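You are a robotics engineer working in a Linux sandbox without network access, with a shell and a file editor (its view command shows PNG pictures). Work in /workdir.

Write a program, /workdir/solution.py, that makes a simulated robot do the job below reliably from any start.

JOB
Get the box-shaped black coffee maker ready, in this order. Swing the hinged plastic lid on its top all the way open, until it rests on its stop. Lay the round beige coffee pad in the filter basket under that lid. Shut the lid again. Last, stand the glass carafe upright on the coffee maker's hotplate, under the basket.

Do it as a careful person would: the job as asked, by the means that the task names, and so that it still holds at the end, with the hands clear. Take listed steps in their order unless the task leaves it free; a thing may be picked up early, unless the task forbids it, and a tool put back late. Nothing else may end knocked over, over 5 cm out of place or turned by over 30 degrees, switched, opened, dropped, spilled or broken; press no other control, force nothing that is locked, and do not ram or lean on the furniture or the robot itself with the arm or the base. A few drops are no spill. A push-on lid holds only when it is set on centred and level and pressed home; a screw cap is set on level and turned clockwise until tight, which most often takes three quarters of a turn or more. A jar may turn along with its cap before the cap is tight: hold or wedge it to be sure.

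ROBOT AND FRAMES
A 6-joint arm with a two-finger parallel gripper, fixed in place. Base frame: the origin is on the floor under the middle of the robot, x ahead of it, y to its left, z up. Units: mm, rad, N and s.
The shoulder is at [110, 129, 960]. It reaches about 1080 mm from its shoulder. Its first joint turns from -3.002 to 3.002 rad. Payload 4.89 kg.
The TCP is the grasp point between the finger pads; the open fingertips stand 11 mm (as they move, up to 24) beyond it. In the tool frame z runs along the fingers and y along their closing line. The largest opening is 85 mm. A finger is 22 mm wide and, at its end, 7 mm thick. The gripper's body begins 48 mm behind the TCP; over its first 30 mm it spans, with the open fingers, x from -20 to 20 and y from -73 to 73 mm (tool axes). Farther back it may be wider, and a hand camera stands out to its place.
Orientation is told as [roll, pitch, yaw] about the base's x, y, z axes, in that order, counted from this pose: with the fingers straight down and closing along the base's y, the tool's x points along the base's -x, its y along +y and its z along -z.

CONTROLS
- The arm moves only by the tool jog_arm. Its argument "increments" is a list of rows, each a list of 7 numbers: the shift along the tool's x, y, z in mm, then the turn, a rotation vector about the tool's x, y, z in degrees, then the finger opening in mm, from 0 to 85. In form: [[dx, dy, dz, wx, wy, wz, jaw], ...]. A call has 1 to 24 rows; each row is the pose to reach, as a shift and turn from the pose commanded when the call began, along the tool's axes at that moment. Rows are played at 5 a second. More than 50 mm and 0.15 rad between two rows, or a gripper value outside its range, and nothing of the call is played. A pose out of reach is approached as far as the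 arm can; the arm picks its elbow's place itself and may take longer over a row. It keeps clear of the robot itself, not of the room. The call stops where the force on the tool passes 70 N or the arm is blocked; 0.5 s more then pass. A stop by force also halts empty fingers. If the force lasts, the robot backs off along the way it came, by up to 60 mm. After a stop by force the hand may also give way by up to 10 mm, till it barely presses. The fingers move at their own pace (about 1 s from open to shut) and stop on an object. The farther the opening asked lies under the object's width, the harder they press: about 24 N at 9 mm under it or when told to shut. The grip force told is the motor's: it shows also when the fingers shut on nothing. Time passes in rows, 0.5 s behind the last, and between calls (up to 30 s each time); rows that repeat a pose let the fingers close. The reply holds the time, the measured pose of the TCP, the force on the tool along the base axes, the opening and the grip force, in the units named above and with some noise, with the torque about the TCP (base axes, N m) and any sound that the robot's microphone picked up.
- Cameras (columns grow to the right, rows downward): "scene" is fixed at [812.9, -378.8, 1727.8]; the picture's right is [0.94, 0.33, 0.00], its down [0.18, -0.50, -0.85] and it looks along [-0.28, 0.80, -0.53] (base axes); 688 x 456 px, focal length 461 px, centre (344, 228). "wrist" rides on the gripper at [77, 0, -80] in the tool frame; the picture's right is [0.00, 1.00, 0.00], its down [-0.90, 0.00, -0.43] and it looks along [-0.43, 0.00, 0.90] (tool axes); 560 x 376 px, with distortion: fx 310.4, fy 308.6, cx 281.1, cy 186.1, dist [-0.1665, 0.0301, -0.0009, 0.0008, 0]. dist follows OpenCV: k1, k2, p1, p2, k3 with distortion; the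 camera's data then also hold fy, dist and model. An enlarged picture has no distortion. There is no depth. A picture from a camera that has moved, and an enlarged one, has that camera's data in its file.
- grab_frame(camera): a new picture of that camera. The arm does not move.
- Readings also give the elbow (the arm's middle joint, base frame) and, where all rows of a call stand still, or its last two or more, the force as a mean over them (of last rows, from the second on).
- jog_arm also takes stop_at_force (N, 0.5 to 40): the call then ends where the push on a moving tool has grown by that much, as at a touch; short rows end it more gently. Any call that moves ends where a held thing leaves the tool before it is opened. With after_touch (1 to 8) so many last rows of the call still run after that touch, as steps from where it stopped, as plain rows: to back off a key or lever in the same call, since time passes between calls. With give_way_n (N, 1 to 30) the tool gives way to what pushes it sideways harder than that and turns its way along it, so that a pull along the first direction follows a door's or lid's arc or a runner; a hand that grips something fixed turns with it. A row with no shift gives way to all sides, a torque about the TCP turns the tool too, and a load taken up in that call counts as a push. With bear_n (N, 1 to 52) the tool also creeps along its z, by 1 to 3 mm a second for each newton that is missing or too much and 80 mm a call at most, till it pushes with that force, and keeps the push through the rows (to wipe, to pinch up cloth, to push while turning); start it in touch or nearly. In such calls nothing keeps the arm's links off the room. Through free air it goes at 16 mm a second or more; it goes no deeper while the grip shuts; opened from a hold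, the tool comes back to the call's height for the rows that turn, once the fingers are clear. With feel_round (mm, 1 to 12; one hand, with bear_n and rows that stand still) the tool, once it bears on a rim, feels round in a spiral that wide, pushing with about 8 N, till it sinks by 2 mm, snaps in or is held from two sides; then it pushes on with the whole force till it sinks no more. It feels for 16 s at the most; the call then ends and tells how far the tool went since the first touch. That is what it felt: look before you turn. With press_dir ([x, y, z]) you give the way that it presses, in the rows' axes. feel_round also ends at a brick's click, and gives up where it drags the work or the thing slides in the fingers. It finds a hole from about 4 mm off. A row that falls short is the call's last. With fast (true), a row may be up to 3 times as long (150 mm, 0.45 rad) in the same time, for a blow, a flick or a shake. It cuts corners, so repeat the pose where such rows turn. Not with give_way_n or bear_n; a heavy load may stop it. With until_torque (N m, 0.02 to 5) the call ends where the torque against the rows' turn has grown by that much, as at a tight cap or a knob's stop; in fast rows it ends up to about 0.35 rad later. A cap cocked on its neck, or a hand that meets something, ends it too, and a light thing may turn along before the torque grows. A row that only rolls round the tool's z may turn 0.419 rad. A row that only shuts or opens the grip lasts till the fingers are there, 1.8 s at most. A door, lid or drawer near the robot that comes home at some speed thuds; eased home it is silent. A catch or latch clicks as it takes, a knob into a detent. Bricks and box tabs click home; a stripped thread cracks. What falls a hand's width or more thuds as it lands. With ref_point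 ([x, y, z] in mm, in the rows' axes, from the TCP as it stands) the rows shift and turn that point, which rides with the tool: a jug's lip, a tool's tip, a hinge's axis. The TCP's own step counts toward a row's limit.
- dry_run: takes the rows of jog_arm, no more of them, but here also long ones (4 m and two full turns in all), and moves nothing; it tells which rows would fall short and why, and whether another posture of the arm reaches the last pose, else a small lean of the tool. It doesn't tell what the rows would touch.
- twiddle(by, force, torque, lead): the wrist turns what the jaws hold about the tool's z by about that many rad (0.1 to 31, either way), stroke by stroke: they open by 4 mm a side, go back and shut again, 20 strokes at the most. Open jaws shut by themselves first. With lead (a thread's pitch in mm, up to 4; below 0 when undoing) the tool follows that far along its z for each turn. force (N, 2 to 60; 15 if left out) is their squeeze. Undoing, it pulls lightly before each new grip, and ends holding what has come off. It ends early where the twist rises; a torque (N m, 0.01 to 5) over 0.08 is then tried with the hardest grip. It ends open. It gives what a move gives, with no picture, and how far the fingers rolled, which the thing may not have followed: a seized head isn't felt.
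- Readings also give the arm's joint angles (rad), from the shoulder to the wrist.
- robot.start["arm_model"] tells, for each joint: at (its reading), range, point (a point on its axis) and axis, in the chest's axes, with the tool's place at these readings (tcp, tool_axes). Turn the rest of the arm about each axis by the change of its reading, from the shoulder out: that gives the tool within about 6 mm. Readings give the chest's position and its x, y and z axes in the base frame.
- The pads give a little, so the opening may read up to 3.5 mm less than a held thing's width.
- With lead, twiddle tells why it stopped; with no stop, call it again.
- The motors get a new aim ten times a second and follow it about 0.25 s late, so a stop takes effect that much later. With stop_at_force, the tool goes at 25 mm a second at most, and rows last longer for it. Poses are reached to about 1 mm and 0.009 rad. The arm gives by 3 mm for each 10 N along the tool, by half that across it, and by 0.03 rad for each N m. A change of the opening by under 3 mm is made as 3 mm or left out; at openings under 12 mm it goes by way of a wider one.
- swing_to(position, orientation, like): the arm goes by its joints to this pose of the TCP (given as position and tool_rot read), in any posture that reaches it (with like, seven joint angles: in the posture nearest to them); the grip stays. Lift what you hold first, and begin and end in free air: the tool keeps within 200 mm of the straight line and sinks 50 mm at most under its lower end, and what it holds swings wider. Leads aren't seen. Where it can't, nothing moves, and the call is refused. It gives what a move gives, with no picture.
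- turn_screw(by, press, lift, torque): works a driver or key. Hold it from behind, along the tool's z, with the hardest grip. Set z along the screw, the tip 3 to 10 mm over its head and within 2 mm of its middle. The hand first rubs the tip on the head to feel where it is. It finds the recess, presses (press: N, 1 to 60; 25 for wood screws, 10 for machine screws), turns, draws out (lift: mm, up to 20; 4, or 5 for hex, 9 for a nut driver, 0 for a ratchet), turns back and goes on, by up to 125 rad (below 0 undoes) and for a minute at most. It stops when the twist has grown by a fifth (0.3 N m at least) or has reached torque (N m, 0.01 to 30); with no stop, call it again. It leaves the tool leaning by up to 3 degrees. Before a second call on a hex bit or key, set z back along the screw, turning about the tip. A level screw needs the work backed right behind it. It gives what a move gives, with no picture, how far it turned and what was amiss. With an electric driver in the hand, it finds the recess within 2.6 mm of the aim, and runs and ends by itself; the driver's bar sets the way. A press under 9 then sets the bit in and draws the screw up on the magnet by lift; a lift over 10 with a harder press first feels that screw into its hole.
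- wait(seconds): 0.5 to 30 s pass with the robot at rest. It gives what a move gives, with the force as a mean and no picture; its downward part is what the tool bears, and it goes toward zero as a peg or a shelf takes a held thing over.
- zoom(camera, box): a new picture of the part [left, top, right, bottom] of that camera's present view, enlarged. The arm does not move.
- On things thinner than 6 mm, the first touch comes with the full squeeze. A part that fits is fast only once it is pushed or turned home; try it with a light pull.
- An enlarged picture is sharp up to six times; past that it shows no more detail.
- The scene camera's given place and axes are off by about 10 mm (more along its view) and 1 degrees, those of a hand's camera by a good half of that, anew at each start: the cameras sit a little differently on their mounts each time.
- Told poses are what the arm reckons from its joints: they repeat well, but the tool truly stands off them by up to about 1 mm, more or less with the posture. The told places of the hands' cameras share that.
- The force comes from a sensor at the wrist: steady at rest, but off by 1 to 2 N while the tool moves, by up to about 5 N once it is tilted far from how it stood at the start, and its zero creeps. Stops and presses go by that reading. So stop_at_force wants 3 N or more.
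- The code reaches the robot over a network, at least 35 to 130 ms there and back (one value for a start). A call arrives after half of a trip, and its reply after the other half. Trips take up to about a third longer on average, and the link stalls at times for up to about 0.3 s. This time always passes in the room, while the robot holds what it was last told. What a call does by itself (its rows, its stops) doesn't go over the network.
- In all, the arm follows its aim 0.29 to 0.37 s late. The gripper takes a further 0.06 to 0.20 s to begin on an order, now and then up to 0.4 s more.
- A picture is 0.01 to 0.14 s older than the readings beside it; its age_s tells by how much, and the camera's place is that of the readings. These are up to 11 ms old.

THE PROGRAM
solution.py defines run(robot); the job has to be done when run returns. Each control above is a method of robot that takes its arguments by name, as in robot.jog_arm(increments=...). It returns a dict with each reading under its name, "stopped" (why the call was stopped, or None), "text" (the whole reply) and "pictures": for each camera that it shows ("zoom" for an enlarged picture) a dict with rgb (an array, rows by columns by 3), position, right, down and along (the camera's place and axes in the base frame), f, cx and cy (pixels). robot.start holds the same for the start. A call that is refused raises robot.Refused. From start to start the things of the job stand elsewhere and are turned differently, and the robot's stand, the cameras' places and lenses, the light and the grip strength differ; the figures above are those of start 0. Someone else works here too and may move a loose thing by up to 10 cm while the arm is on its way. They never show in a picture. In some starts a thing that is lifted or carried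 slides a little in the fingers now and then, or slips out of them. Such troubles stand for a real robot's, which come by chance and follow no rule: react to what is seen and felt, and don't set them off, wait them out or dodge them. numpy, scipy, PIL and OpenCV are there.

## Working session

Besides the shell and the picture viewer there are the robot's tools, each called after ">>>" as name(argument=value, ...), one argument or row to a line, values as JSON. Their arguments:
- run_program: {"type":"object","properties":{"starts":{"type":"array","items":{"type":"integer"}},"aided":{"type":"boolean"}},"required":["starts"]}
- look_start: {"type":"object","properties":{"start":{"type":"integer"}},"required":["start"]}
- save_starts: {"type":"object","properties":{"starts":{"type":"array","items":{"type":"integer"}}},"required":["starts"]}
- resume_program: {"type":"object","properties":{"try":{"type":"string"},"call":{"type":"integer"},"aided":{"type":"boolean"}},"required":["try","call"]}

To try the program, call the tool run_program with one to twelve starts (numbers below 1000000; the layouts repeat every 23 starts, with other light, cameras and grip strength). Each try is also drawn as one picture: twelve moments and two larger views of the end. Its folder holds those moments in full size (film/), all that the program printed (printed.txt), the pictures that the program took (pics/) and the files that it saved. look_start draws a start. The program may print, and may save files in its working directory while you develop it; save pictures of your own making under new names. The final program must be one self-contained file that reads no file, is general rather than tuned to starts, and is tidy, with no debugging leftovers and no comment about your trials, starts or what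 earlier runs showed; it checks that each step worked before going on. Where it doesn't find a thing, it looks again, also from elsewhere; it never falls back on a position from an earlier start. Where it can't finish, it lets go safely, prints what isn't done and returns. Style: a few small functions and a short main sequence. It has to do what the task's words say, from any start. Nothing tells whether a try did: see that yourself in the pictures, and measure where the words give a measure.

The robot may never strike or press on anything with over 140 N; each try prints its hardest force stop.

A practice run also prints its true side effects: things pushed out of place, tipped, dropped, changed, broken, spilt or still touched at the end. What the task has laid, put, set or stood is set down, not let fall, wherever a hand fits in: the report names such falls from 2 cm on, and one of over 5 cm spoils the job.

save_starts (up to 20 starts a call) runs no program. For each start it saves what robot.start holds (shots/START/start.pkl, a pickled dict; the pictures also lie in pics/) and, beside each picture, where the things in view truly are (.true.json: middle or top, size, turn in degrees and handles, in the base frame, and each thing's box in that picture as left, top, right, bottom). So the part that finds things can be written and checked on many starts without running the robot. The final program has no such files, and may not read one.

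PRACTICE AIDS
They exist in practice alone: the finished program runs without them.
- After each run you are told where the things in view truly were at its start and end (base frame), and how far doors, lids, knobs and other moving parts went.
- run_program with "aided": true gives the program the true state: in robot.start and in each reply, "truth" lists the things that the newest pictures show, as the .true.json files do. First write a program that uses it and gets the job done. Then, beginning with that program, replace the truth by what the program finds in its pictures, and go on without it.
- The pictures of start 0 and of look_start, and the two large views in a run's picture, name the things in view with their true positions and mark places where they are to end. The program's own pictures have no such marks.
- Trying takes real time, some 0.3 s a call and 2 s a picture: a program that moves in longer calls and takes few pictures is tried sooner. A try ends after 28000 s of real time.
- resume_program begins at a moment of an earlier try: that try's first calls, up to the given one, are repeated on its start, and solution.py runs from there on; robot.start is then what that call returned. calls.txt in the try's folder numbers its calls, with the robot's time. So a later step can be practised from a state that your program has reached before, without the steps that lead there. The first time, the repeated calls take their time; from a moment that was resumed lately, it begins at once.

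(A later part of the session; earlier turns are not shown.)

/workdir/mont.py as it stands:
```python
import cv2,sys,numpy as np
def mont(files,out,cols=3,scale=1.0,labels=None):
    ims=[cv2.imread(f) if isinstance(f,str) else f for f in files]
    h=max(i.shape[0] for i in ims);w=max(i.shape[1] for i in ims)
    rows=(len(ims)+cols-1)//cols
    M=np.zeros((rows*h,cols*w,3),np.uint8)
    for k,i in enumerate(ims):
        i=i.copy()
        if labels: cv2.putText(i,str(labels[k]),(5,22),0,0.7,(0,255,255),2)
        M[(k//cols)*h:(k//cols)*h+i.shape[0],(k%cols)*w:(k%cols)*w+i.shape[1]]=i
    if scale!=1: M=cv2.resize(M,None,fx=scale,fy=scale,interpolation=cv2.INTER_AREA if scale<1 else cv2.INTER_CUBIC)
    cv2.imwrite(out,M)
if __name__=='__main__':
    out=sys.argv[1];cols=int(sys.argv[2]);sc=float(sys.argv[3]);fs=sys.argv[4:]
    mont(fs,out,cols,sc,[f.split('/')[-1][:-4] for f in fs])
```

View /workdir/v/a.png

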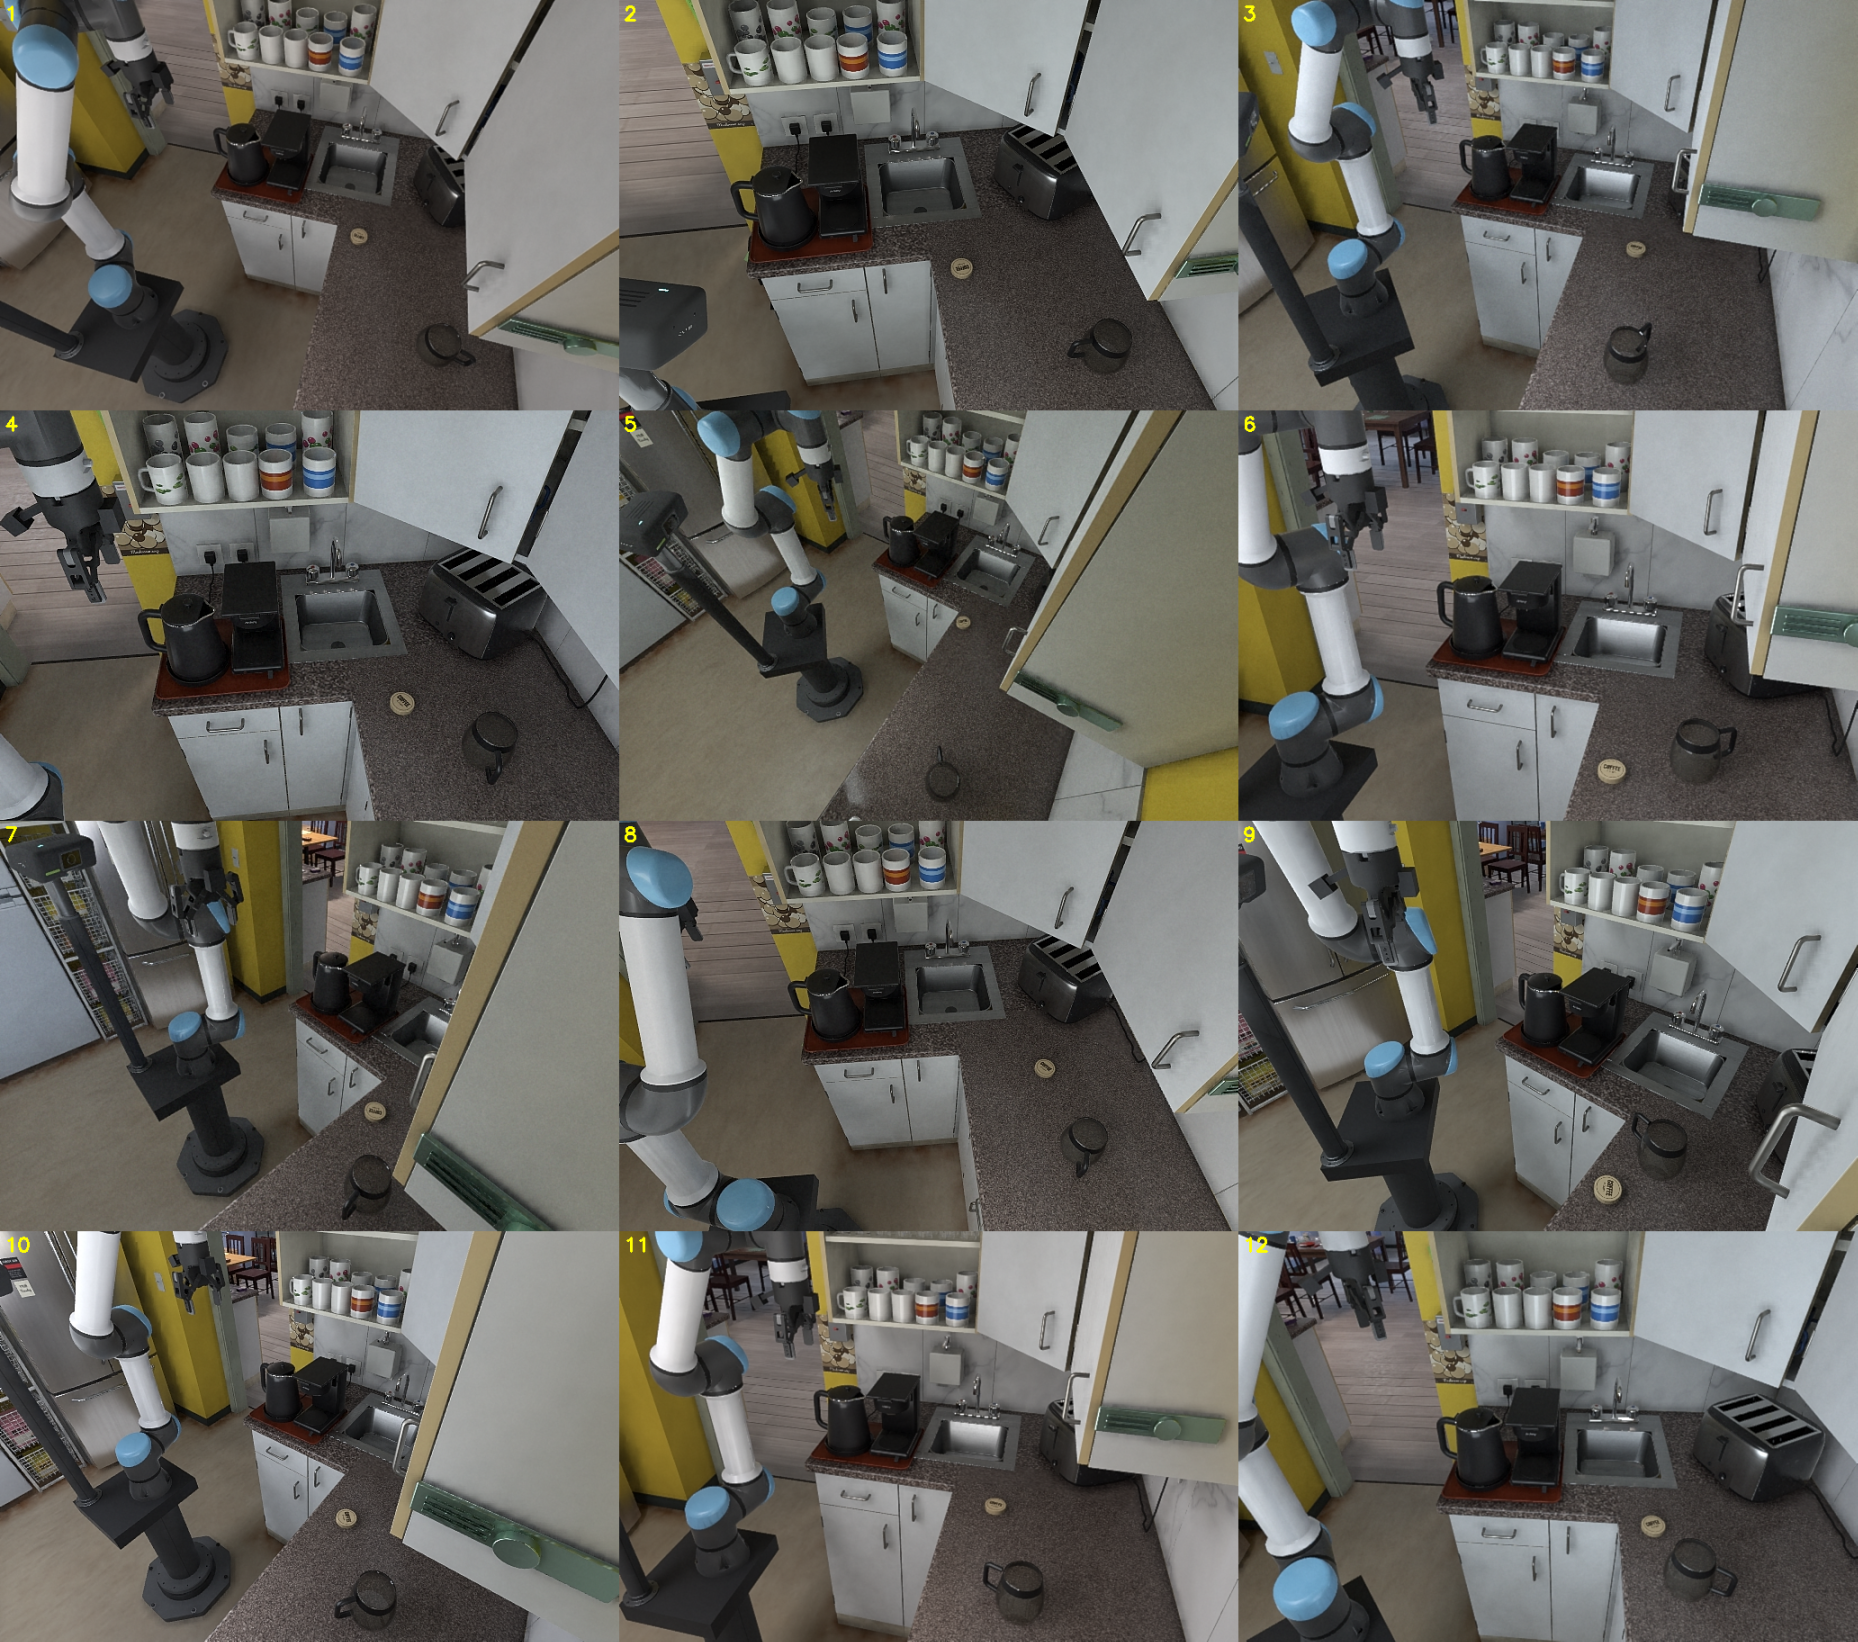

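View /workdir/v/b.png

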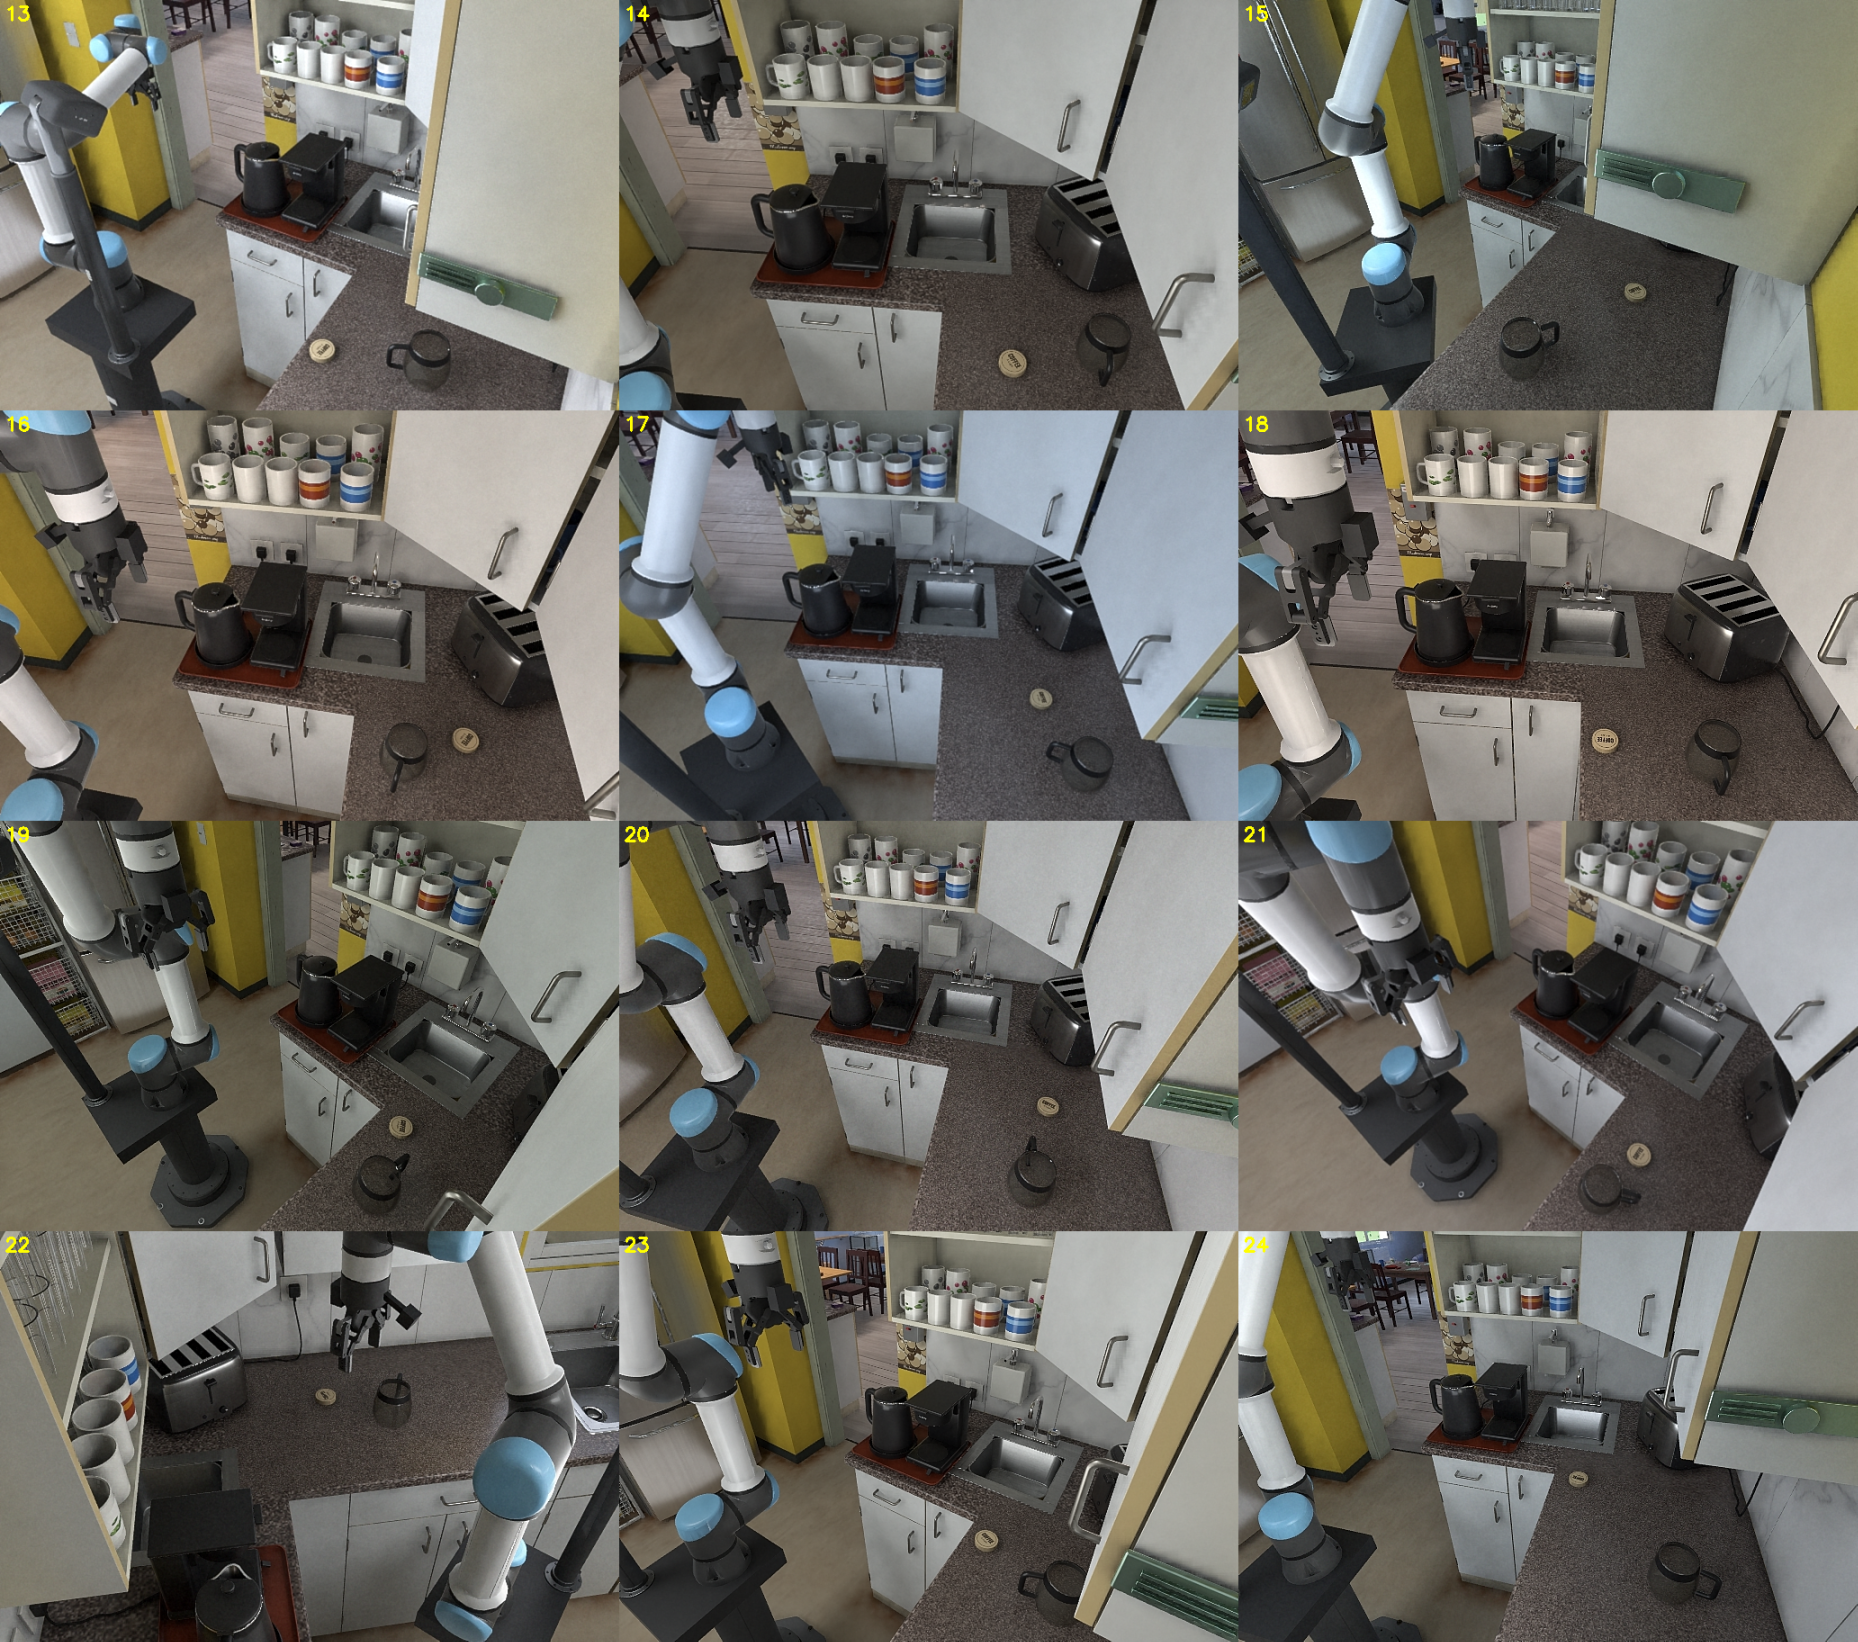

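```bash
cd /workdir; mkdir -p dev; cat > dev/lib0.py <<'E'
import numpy as np, cv2, pickle
from scipy.spatial.transform import Rotation as Rot
DOWN=np.diag([-1.,1.,-1.])
def Rz(a): return Rot.from_rotvec([0,0,a]).as_matrix()
def unit(v):
    v=np.asarray(v,float); return v/np.linalg.norm(v)
def frame(z,x):
    z=unit(z); x=np.asarray(x,float); x=unit(x-z*(x@z)); return np.column_stack([x,np.cross(z,x),z])
class Arm:
    def __init__(s,robot):
        s.r=robot; s.note(robot.start); s.jaw=85.; s.sync(); s.n=0
    def note(s,rep):
        s.rep=rep
        if 'position' in rep:
            s.p=np.array(rep['position'],float); s.R=Rot.from_euler('xyz',rep['tool_rot']).as_matrix()@DOWN
            s.F=np.array(rep['force']); s.q=np.array(rep['joint angles'])
        return rep
    def sync(s): s.cp,s.cR=s.p.copy(),s.R.copy()
    def path(s,poses,step=40,rstep=0.12,jaw=None,hold=0,**kw):
        if jaw is not None: s.jaw=jaw
        pts=[];p0,R0=s.cp,s.cR
        for p,R in poses:
            p=np.asarray(p,float)
            w=Rot.from_matrix(R@R0.T).as_rotvec()
            n=max(1,int(np.ceil(max(np.linalg.norm(p-p0)/step,np.linalg.norm(w)/rstep))))
            pts+=[(p0+(p-p0)*k/n,Rot.from_rotvec(w*k/n).as_matrix()@R0) for k in range(1,n+1)]
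            p0,R0=p,R
        pts+=[pts[-1]]*hold
        for i in range(0,len(pts),24):
            ch=pts[i:i+24]
            rows=[[*map(float,s.cR.T@(p-s.cp)),*map(float,Rot.from_matrix(s.cR.T@R).as_rotvec(degrees=True)),float(s.jaw)] for p,R in ch]
            rep=s.note(s.r.jog_arm(increments=rows,**kw))
            if rep['stopped']:
                print('STOP',rep['stopped'],s.p,s.F); s.sync(); return rep
            s.cp,s.cR=ch[-1]
        return rep
    def go(s,p,R=None,**kw): return s.path([(p,s.cR if R is None else R)],**kw)
    def say(s,tag=''):
        print(tag,'p',s.p,'err',(s.p-s.cp).round(1),round(float(np.linalg.norm(Rot.from_matrix(s.R@s.cR.T).as_rotvec())),4),'F',s.F,'T',s.rep.get('ft_torque'),'open',s.rep.get('opening'),s.rep.get('finger_force'),'q',s.q.round(2),'t',s.rep.get('clock'))
CAMP=np.array([77.,0,-80]); CAMR=np.array([[0,-0.9025,-0.4306],[1,0,0],[0,-0.4306,0.9025]])
def lookpose(eye,target,up=(0,0,1)):
    z=unit(np.asarray(target,float)-eye); d=-np.asarray(up,float); d=unit(d-z*(d@z)); C=np.column_stack([np.cross(d,z),d,z])
    R=Rot.from_matrix(C@CAMR.T).as_matrix(); return np.asarray(eye,float)-R@CAMP,R
def truth(rep): return {t['name']:t for t in (rep['truth']['things'] if isinstance(rep['truth'],dict) else rep['truth'])}
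E
cat > dev/e1.py <<'E'
def run(robot):
    a=Arm(robot); T=truth(robot.start)
    H=np.array(T['coffee maker hotplate']['top']); H[2]=0
    RM=Rz(np.radians(T['coffee maker hotplate']['yaw']))
    M=lambda *v: H+RM@np.array(v,float)
    r=robot.zoom(camera='scene',box=[230,150,400,310]); print(r.keys(), {k:v for k,v in r['pictures']['zoom'].items() if k!='rgb'}, r['pictures']['zoom']['rgb'].shape)
    r=robot.zoom(camera='scene',box=[450,340,580,445])
    p,R=lookpose(M(0,-380,1400),M(0,0,1120),up=(0,0,-1))
    rep=a.go(p,R); a.say(); print(rep['text']); print(rep.keys(), rep['pictures'].keys())
    r=robot.grab_frame(camera='wrist'); print(r.keys(),r['text'])
    r=robot.zoom(camera='wrist',box=[180,90,380,290]); print({k:v for k,v in r['pictures']['zoom'].items() if k!='rgb'}, r['pictures']['zoom']['rgb'].shape)
    p,R=lookpose(M(0,-380,1120),M(0,0,1080),up=(0,0,-1))
    rep=a.go(p,R); a.say()
    r=robot.grab_frame(camera='wrist')
    r=robot.zoom(camera='wrist',box=[160,66,400,306])
    p,R=lookpose(M(300,-250,1150),M(0,20,1100),up=(0,0,-1))
    rep=a.go(p,R); a.say()
    r=robot.grab_frame(camera='wrist')
    r=robot.zoom(camera='wrist',box=[160,66,400,306])
    r=robot.grab_frame(camera='scene')
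E
cat dev/lib0.py dev/e1.py > solution.py
```

```text
(no output)
```

>>> run_program(
  starts=[0],
  aided=true,
)

```text
start 0: the program ran to its end; ended at 8 s after 12 calls; force stops 0; side effects: none; picture: runs/003_start0/film.png
truly, at the start (base frame, mm): coffee maker lid middle [392.0, 668.0, 1152.0], turned to -0.0 degrees (shut 0.0, open 88.0); coffee pad middle [711.0, 399.0, 918.0], turned -24.0 degrees; coffee carafe middle [914.0, 310.0, 966.0], turned -160.0 degrees; coffee maker hotplate top [392.0, 632.0, 948.0], turned 0.0 degrees
truly, at the end (base frame, mm): coffee maker lid middle [392.0, 668.0, 1152.0], turned to -0.0 degrees (shut 0.0, open 88.0); coffee pad middle [711.0, 399.0, 918.0], turned -24.0 degrees; coffee carafe middle [914.0, 310.0, 966.0], turned -160.0 degrees; coffee maker hotplate top [392.0, 632.0, 948.0], turned 0.0 degrees; coffee maker power switch middle [427.0, 554.0, 926.0], turned to -0.0 degrees (shut 0.0, open 50.0); coffee maker middle [392.0, 669.0, 1030.0], turned 0.0 degrees; mug middle [590.0, 808.0, 1399.0], turned 68.0 degrees; mug middle [485.0, 808.0, 1399.0], turned 68.0 degrees; kettle lid middle [219.0, 627.0, 1130.0], turned to -0.0 degrees (shut 0.0, open 82.0); two-handled beaker middle [951.0, 566.0, 1416.0], turned -45.0 degrees
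truly, parts that move: coffee maker lid turns from 0 (shut) to 88 (open) degrees: -0 at the start, -0 to -0 on the way, -0 at the end; kettle lid turns from 0 (shut) to 82 (open) degrees: -0 at the start, -0 to -0 on the way, -0 at the end; coffee maker power switch turns from 0 (shut) to 50 (open) degrees: -0 at the start, -0 to -0 on the way, -0 at the end
dict_keys(['stopped', 'text', '2.85 times; it has an f, cx and cy of its own', 'truth', 'pictures']) {'position': array([ 812.9, -378.8, 1727.8]), 'right': array([0.9428, 0.3333, 0.    ]), 'down': array([ 0.1753, -0.4958, -0.8505]), 'along': array([-0.2835,  0.8019, -0.5259]), 'f': 1312.8, 'cx': 426.6, 'cy': 222.3, 'age_s': 0.077} (456, 688, 3)
 p [ 391.6  358.1 1365.4] err [-0.4  0.5 -0.3] 0.0034 F [ 0.4 -1.1 -1.1] T [0.26, 0.05, 0.03] open 85.3 0.0 q [ 0.3  -0.13  0.    1.22  1.24  1.1  -1.23] t 3.6
clock: 3.6
position: [391.6, 358.1, 1365.4]
tool_rot: [0.002, -0.49, 1.567]
force: [0.4, -1.1, -1.1]
ft_torque: [0.26, 0.05, 0.03]
opening: 85.3
finger_force: 0.0
joint angles: [0.302, -0.133, 0.0, 1.222, 1.244, 1.103, -1.229]
elbow: [3.9, -10.1, 1380.8]
joints allow a turn about the tool's z of: [4.189, -1.745]
chest position: [0.0, -0.1, 959.9]
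chest axes: [[1.0, 0.0, 0.0], [0.0, 1.0, 0.0], [0.0, 0.0, 1.0]]
dict_keys(['stopped', 'text', 'clock', 'position', 'tool_rot', 'force', 'ft_torque', 'opening', 'finger_force', 'joint angles', 'elbow', "joints allow a turn about the tool's z of", 'chest position', 'chest axes', 'truth', 'pictures']) dict_keys([])
dict_keys(['stopped', 'text', 'taken', 'truth', 'pictures']) taken
{'position': array([ 390.6,  252.3, 1400. ]), 'right': array([-1.    ,  0.0037,  0.0018]), 'down': array([0.0037, 0.5926, 0.8055]), 'along': array([ 0.002 ,  0.8055, -0.5926]), 'f': 557.9, 'cx': 282.2, 'cy': 179.8, 'age_s': 0.045} (375, 560, 3)
 p [ 391.7  360.5 1144.2] err [-0.3  0.   0.4] 0.0052 F [ 2.2 -1.3 -3.1] T [0.51, 0.2, 0.25] open 85.3 0.0 q [ 0.06 -0.33  0.    2.17  1.94  0.55 -1.46] t 5.6
 p [ 610.5  455.  1172. ] err [-0.6  0.2  0.2] 0.0064 F [ 1.2 -2.3 -1.5] T [0.35, 0.25, -0.18] open 85.3 0.1 q [ 0.25  0.81  0.    0.47  0.57  0.79 -2.46] t 7.8
```

```bash
cd /workdir; ls -R runs/003_start0 | head -60; cat runs/003_start0/calls.txt | cut -c1-200; python3 mont.py v/a.png 3 1 runs/003_start0/pics/0{01,02,03,04,05,06,07,08,09,10,11,12}*.png 2>&1 | tail -1; python3 mont.py v/a.png 3 1 $(ls runs/003_start0/pics/*.png | grep -v 000_)
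```

```text
runs/003_start0:
calls.txt
film
film.png
pics
printed.txt
solution.py

runs/003_start0/film:
00_0s.png
01_0s.png
02_6s.png
03_6s.png
04_6s.png
05_6s.png
06_8s.png
07_8s.png
08_8s.png
09_8s.png
10_8s.png
11_8s.png

runs/003_start0/pics:
000_scene.json
000_scene.png
000_wrist.json
000_wrist.png
001_zoom.json
001_zoom.png
002_zoom.json
002_zoom.png
004_wrist.json
004_wrist.png
005_zoom.json
005_zoom.png
008_wrist.json
008_wrist.png
009_zoom.json
009_zoom.png
011_wrist.json
011_wrist.png
012_zoom.json
012_zoom.png
013_scene.json
013_scene.png
1 0.1 s zoom
2 0.1 s zoom
3 3.6 s jog_arm
4 3.7 s grab_frame
5 3.7 s zoom
6 5.6 s jog_arm
7 5.6 s grab_frame
8 5.7 s zoom
9 7.8 s jog_arm
10 7.8 s grab_frame
11 7.9 s zoom
12 7.9 s grab_frame
AttributeError: 'NoneType' object has no attribute 'shape'
```

View /workdir/v/a.png

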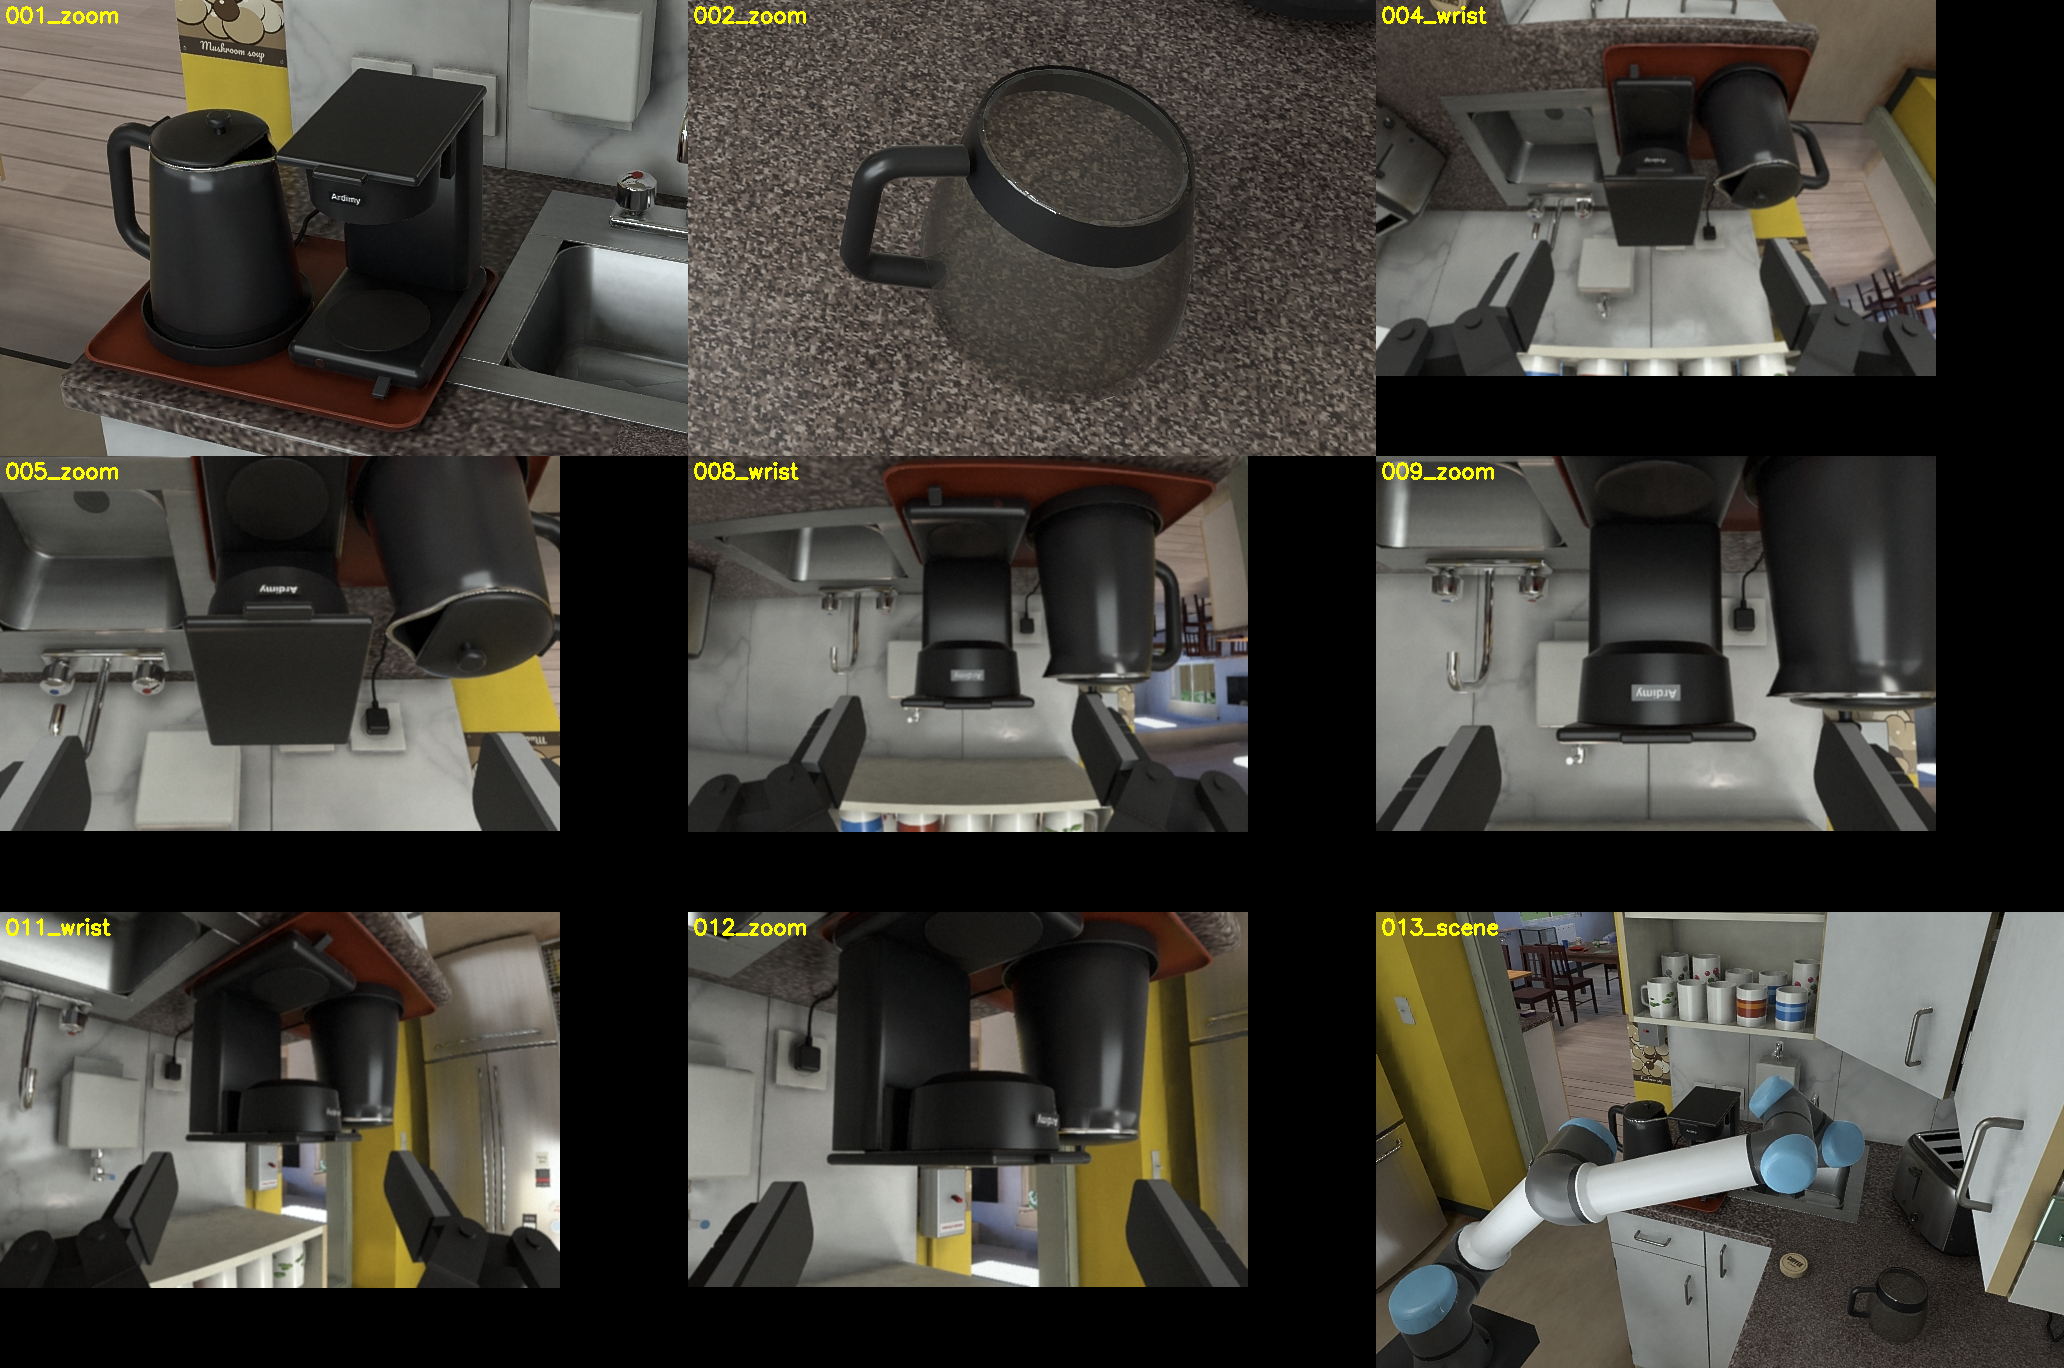

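```bash
cd /workdir; cat > geo.py <<'E'
import numpy as np, cv2, json, pickle
from scipy.spatial.transform import Rotation as Rot
def Rz(a): return Rot.from_rotvec([0,0,a]).as_matrix()
def mframe(s):
    t=json.load(open(f'shots/{s%23}/pics/000_scene.true.json'))
    h=[x for x in t['things'] if x['name']=='coffee maker hotplate'][0]
    return np.array([h['top'][0],h['top'][1],0.]),Rz(np.radians(h['yaw']))
class Cam:
    def __init__(s,path,start=None):
        d=json.load(open(path+'.json')); s.d=d; s.im=cv2.imread(path+'.png')
        s.p=np.array(d['position']); s.R=np.column_stack([d['right'],d['down'],d['along']]); s.R=Rot.from_matrix(s.R).as_matrix()
        s.K=np.array([[d['f'],0,d['cx']],[0,d.get('fy',d['f']),d['cy']],[0,0,1]]); s.D=np.array(d.get('dist',[0]*5),float)
        if start is not None:
            H,R=mframe(start); s.p=R.T@(s.p-H); s.R=R.T@s.R
    def proj(s,P):
        P=np.atleast_2d(np.asarray(P,float)); c=(P-s.p)@s.R
        return cv2.projectPoints(c,np.zeros(3),np.zeros(3),s.K,s.D)[0].reshape(-1,2)
    def ray(s,u):
        n=cv2.undistortPointsIter(np.array(u,float).reshape(-1,1,2),s.K,s.D,None,None,(3,50,1e-9)).reshape(-1,2)
        r=np.c_[n,np.ones(len(n))]@s.R.T; return r/np.linalg.norm(r,axis=1)[:,None]
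    def hit(s,u,ax,val):
        r=s.ray(u); return (s.p+r*((val-s.p[ax])/r[:,ax])[:,None]).round(1)
def tri(obs):
    A=np.zeros((3,3));b=np.zeros(3)
    for c,u in obs:
        r=c.ray(u)[0];M=np.eye(3)-np.outer(r,r);A+=M;b+=M@c.p
    P=np.linalg.solve(A,b); return P.round(1),[round(float(np.linalg.norm(c.proj(P)[0]-u)),1) for c,u in obs]
def gam(im,g=0.55): return (255*(im/255.)**g).astype(np.uint8)
def grid(im,box=None,sc=2,step=50,g=1):
    if box is None: box=(0,0,im.shape[1],im.shape[0])
    x0,y0,x1,y1=box; o=cv2.resize(gam(im[y0:y1,x0:x1],g),None,fx=sc,fy=sc,interpolation=cv2.INTER_CUBIC)
    for x in range((x0+step-1)//step*step,x1,step):
        for y in range((y0+step-1)//step*step,y1,step): cv2.drawMarker(o,(int((x-x0+.5)*sc),int((y-y0+.5)*sc)),(0,255,255),0,5)
        cv2.putText(o,str(x),(int((x-x0)*sc)-10,12),0,0.4,(0,255,255),1)
    for y in range((y0+step-1)//step*step,y1,step): cv2.putText(o,str(y),(0,int((y-y0)*sc)+4),0,0.4,(0,255,255),1)
    return o
E
cat > ba.py <<'E'
from geo import *
from scipy.optimize import least_squares
from scipy.sparse import lil_matrix
cams=[Cam(f'shots/{s}/pics/000_scene',s) for s in range(40)]
for s,c in enumerate(cams[:23]):
    H,R=mframe(s); print(s,'robot axis in M',(R.T@(np.array([60,0,0])-H))[:2].round(),end=' ')
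    T={x['name']:x for x in json.load(open(f'shots/{s}/pics/000_scene.true.json'))['things']}
    yaw=T['coffee maker hotplate']['yaw']
    for n in ['coffee pad','coffee carafe']:
        P=np.array(T[n]['centre']); print(n[7:],(R.T@(P-H))[:2].round(),'r',round(np.hypot(P[0]-60,P[1])),end=' ')
    print('hyawM',(T[n]['yaw']-yaw+180)%360-180,'delta',round((T[n]['yaw']-np.degrees(np.arctan2(-P[1],60-P[0]))+180)%360-180))
E
python3 ba.py
```

```text
0 robot axis in M [-332. -632.] pad [ 319. -233.] r 764 carafe [ 522. -322.] r 909 hyawM -160.0 delta 0
1 robot axis in M [-382. -632.] pad [ 343. -209.] r 839 carafe [ 647. -550.] r 1032 hyawM -19.0 delta 156
2 robot axis in M [-392. -572.] pad [ 339. -225.] r 809 carafe [ 624. -537.] r 1017 hyawM -179.0 delta -1
3 robot axis in M [-400. -590.] pad [ 445. -214.] r 925 carafe [ 494. -651.] r 895 hyawM 61.0 delta -115
4 robot axis in M [-432. -532.] pad [ 380. -202.] r 876 carafe [ 537. -377.] r 981 hyawM -107.0 delta 64
5 robot axis in M [-400. -590.] pad [ 304. -226.] r 792 carafe [ 525. -812.] r 950 hyawM 129.0 delta -38
6 robot axis in M [-432. -532.] pad [ 332. -443.] r 769 carafe [ 531. -370.] r 977 hyawM 30.0 delta -160
7 robot axis in M [-332. -582.] pad [ 323. -297.] r 714 carafe [ 465. -519.] r 799 hyawM -85.0 delta 90
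8 robot axis in M [-332. -632.] pad [ 524. -259.] r 934 carafe [ 544. -548.] r 880 hyawM -112.0 delta 63
9 robot axis in M [-400. -490.] pad [ 321. -392.] r 727 carafe [ 364. -243.] r 803 hyawM 164.0 delta -34
10 robot axis in M [-382. -582.] pad [ 360. -353.] r 777 carafe [ 531. -568.] r 913 hyawM -128.0 delta 51
11 robot axis in M [-382. -532.] pad [ 400. -246.] r 833 carafe [ 475. -599.] r 860 hyawM 160.0 delta -16
12 robot axis in M [-449. -490.] pad [ 348. -192.] r 851 carafe [ 422. -368.] r 880 hyawM -30.0 delta 142
13 robot axis in M [-392. -522.] pad [ 314. -478.] r 707 carafe [ 548. -422.] r 945 hyawM -154.0 delta 20
14 robot axis in M [-332. -532.] pad [ 431. -317.] r 793 carafe [ 633. -298.] r 993 hyawM -100.0 delta 66
15 robot axis in M [ -49. -690.] pad [ 616. -336.] r 754 carafe [ 458. -675.] r 508 hyawM 55.0 delta -127
16 robot axis in M [-382. -582.] pad [ 541. -201.] r 999 carafe [ 379. -308.] r 809 hyawM -103.0 delta 57
17 robot axis in M [-300. -440.] pad [ 555. -276.] r 870 carafe [ 610. -486.] r 911 hyawM 163.0 delta -14
18 robot axis in M [-382. -582.] pad [ 313. -316.] r 744 carafe [ 551. -385.] r 954 hyawM -91.0 delta 77
19 robot axis in M [-332. -582.] pad [ 334. -186.] r 775 carafe [ 397. -362.] r 761 hyawM 81.0 delta -116
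20 robot axis in M [-382. -582.] pad [ 584. -271.] r 1015 carafe [ 528. -517.] r 912 hyawM 95.0 delta -89
21 robot axis in M [-332. -582.] pad [ 385. -305.] r 769 carafe [ 375. -454.] r 718 hyawM 24.0 delta -166
22 robot axis in M [ -49. -590.] pad [ 622. -319.] r 724 carafe [ 521. -507.] r 577 hyawM -27.0 delta 145
```

```bash
cd /workdir; cat > ba.py <<'E'
from geo import *
from scipy.optimize import least_squares
from scipy.sparse import lil_matrix
N=40
cams=[Cam(f'shots/{s}/pics/000_scene',s) for s in range(N)]
sift=cv2.SIFT_create(2500,contrastThreshold=0.02)
F=[]
for c in cams:
    g=cv2.resize(cv2.cvtColor(c.im,cv2.COLOR_BGR2GRAY),None,fx=1,fy=1); k,d=sift.detectAndCompute(g,None); F.append((np.array([x.pt for x in k]),d))
bf=cv2.BFMatcher(); M=[]
for i in range(N):
    for j in range(i+1,N):
        if np.linalg.norm(cams[i].p-cams[j].p)>700: continue
        m=[a for a,b in bf.knnMatch(F[i][1],F[j][1],k=2) if a.distance<0.65*b.distance]
        if len(m)<15: continue
        ui=F[i][0][[a.queryIdx for a in m]];uj=F[j][0][[a.trainIdx for a in m]]
        ri=cams[i].ray(ui);rj=cams[j].ray(uj);b=cams[j].p-cams[i].p
        n=np.cross(b,ri);n/=np.linalg.norm(n,axis=1)[:,None];e=np.abs((n*rj).sum(1))
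        ok=e<0.06
        if ok.sum()>12: M.append((i,j,ri[ok][:60]@cams[i].R,rj[ok][:60]@cams[j].R))
print(len(M))
pads=[]
for s,c in enumerate(cams):
    H,R=mframe(s);T={x['name']:x for x in json.load(open(f'shots/{s}/pics/000_scene.true.json'))['things']}
    if 'coffee pad' in T and 'box' in T['coffee pad']:
        b=T['coffee pad']['box'];pads.append((s,R.T@(np.array(T['coffee pad']['centre'])-H),np.array([(b[0]+b[2])/2,(b[1]+b[3])/2])))
def res(x):
    x=x.reshape(N,6);P=[c.p+x[k,:3] for k,c in enumerate(cams)];R=[Rot.from_rotvec(x[k,3:]/1000).as_matrix()@c.R for k,c in enumerate(cams)]
    o=[(x/[12,12,12,15,15,15]).ravel()]
    for i,j,a,b in M:
        ri=a@R[i].T;rj=b@R[j].T;t=P[j]-P[i];n=np.cross(t,ri);n/=np.linalg.norm(n,axis=1)[:,None];o.append((n*rj).sum(1)*450)
    for s,X,u in pads:
        c=(X-P[s])@R[s];o.append(c[:2]/c[2]*cams[s].K[0,0]+cams[s].K[:2,2]-u)
    return np.concatenate(o)
n=len(res(np.zeros(N*6)));S=lil_matrix((n,N*6),dtype=int);k=N*6
for i in range(N*6):S[i,i]=1
for i,j,a,b in M:S[k:k+len(a),i*6:i*6+6]=1;S[k:k+len(a),j*6:j*6+6]=1;k+=len(a)
for s,X,u in pads:S[k:k+2,s*6:s*6+6]=1;k+=2
r=least_squares(res,np.zeros(N*6),jac_sparsity=S,loss='soft_l1',max_nfev=60)
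r=least_squares(res,r.x,jac_sparsity=S,loss='cauchy',max_nfev=60)
x=r.x.reshape(N,6);print(np.median(np.abs(r.fun)),x.std(0),x.mean(0))
np.save('ba.npy',x)
E
time python3 ba.py
cat >> geo.py <<'E'
def scam(s):
    c=Cam(f'shots/{s}/pics/000_scene',s);x=np.load('ba.npy')[s];c.p=c.p+x[:3];c.R=Rot.from_rotvec(x[3:]/1000).as_matrix()@c.R;return c
E
python3 -c "
from geo import *
from mont import mont
mont([grid(scam(s).im,sc=1.5) for s in (1,24,5,22)],'v/a.png',2)"
```

```text
578
0.36141136857933304 [ 7.13955695  9.31940538  8.3671091   8.23178397 12.51797605 11.46059149] [ 0.03282569 -0.68441673 -0.21162936 -1.08405485 -0.86217778 -0.72678691]
real	5m46.014s
user	6m1.148s
sys	0m0.715s
```

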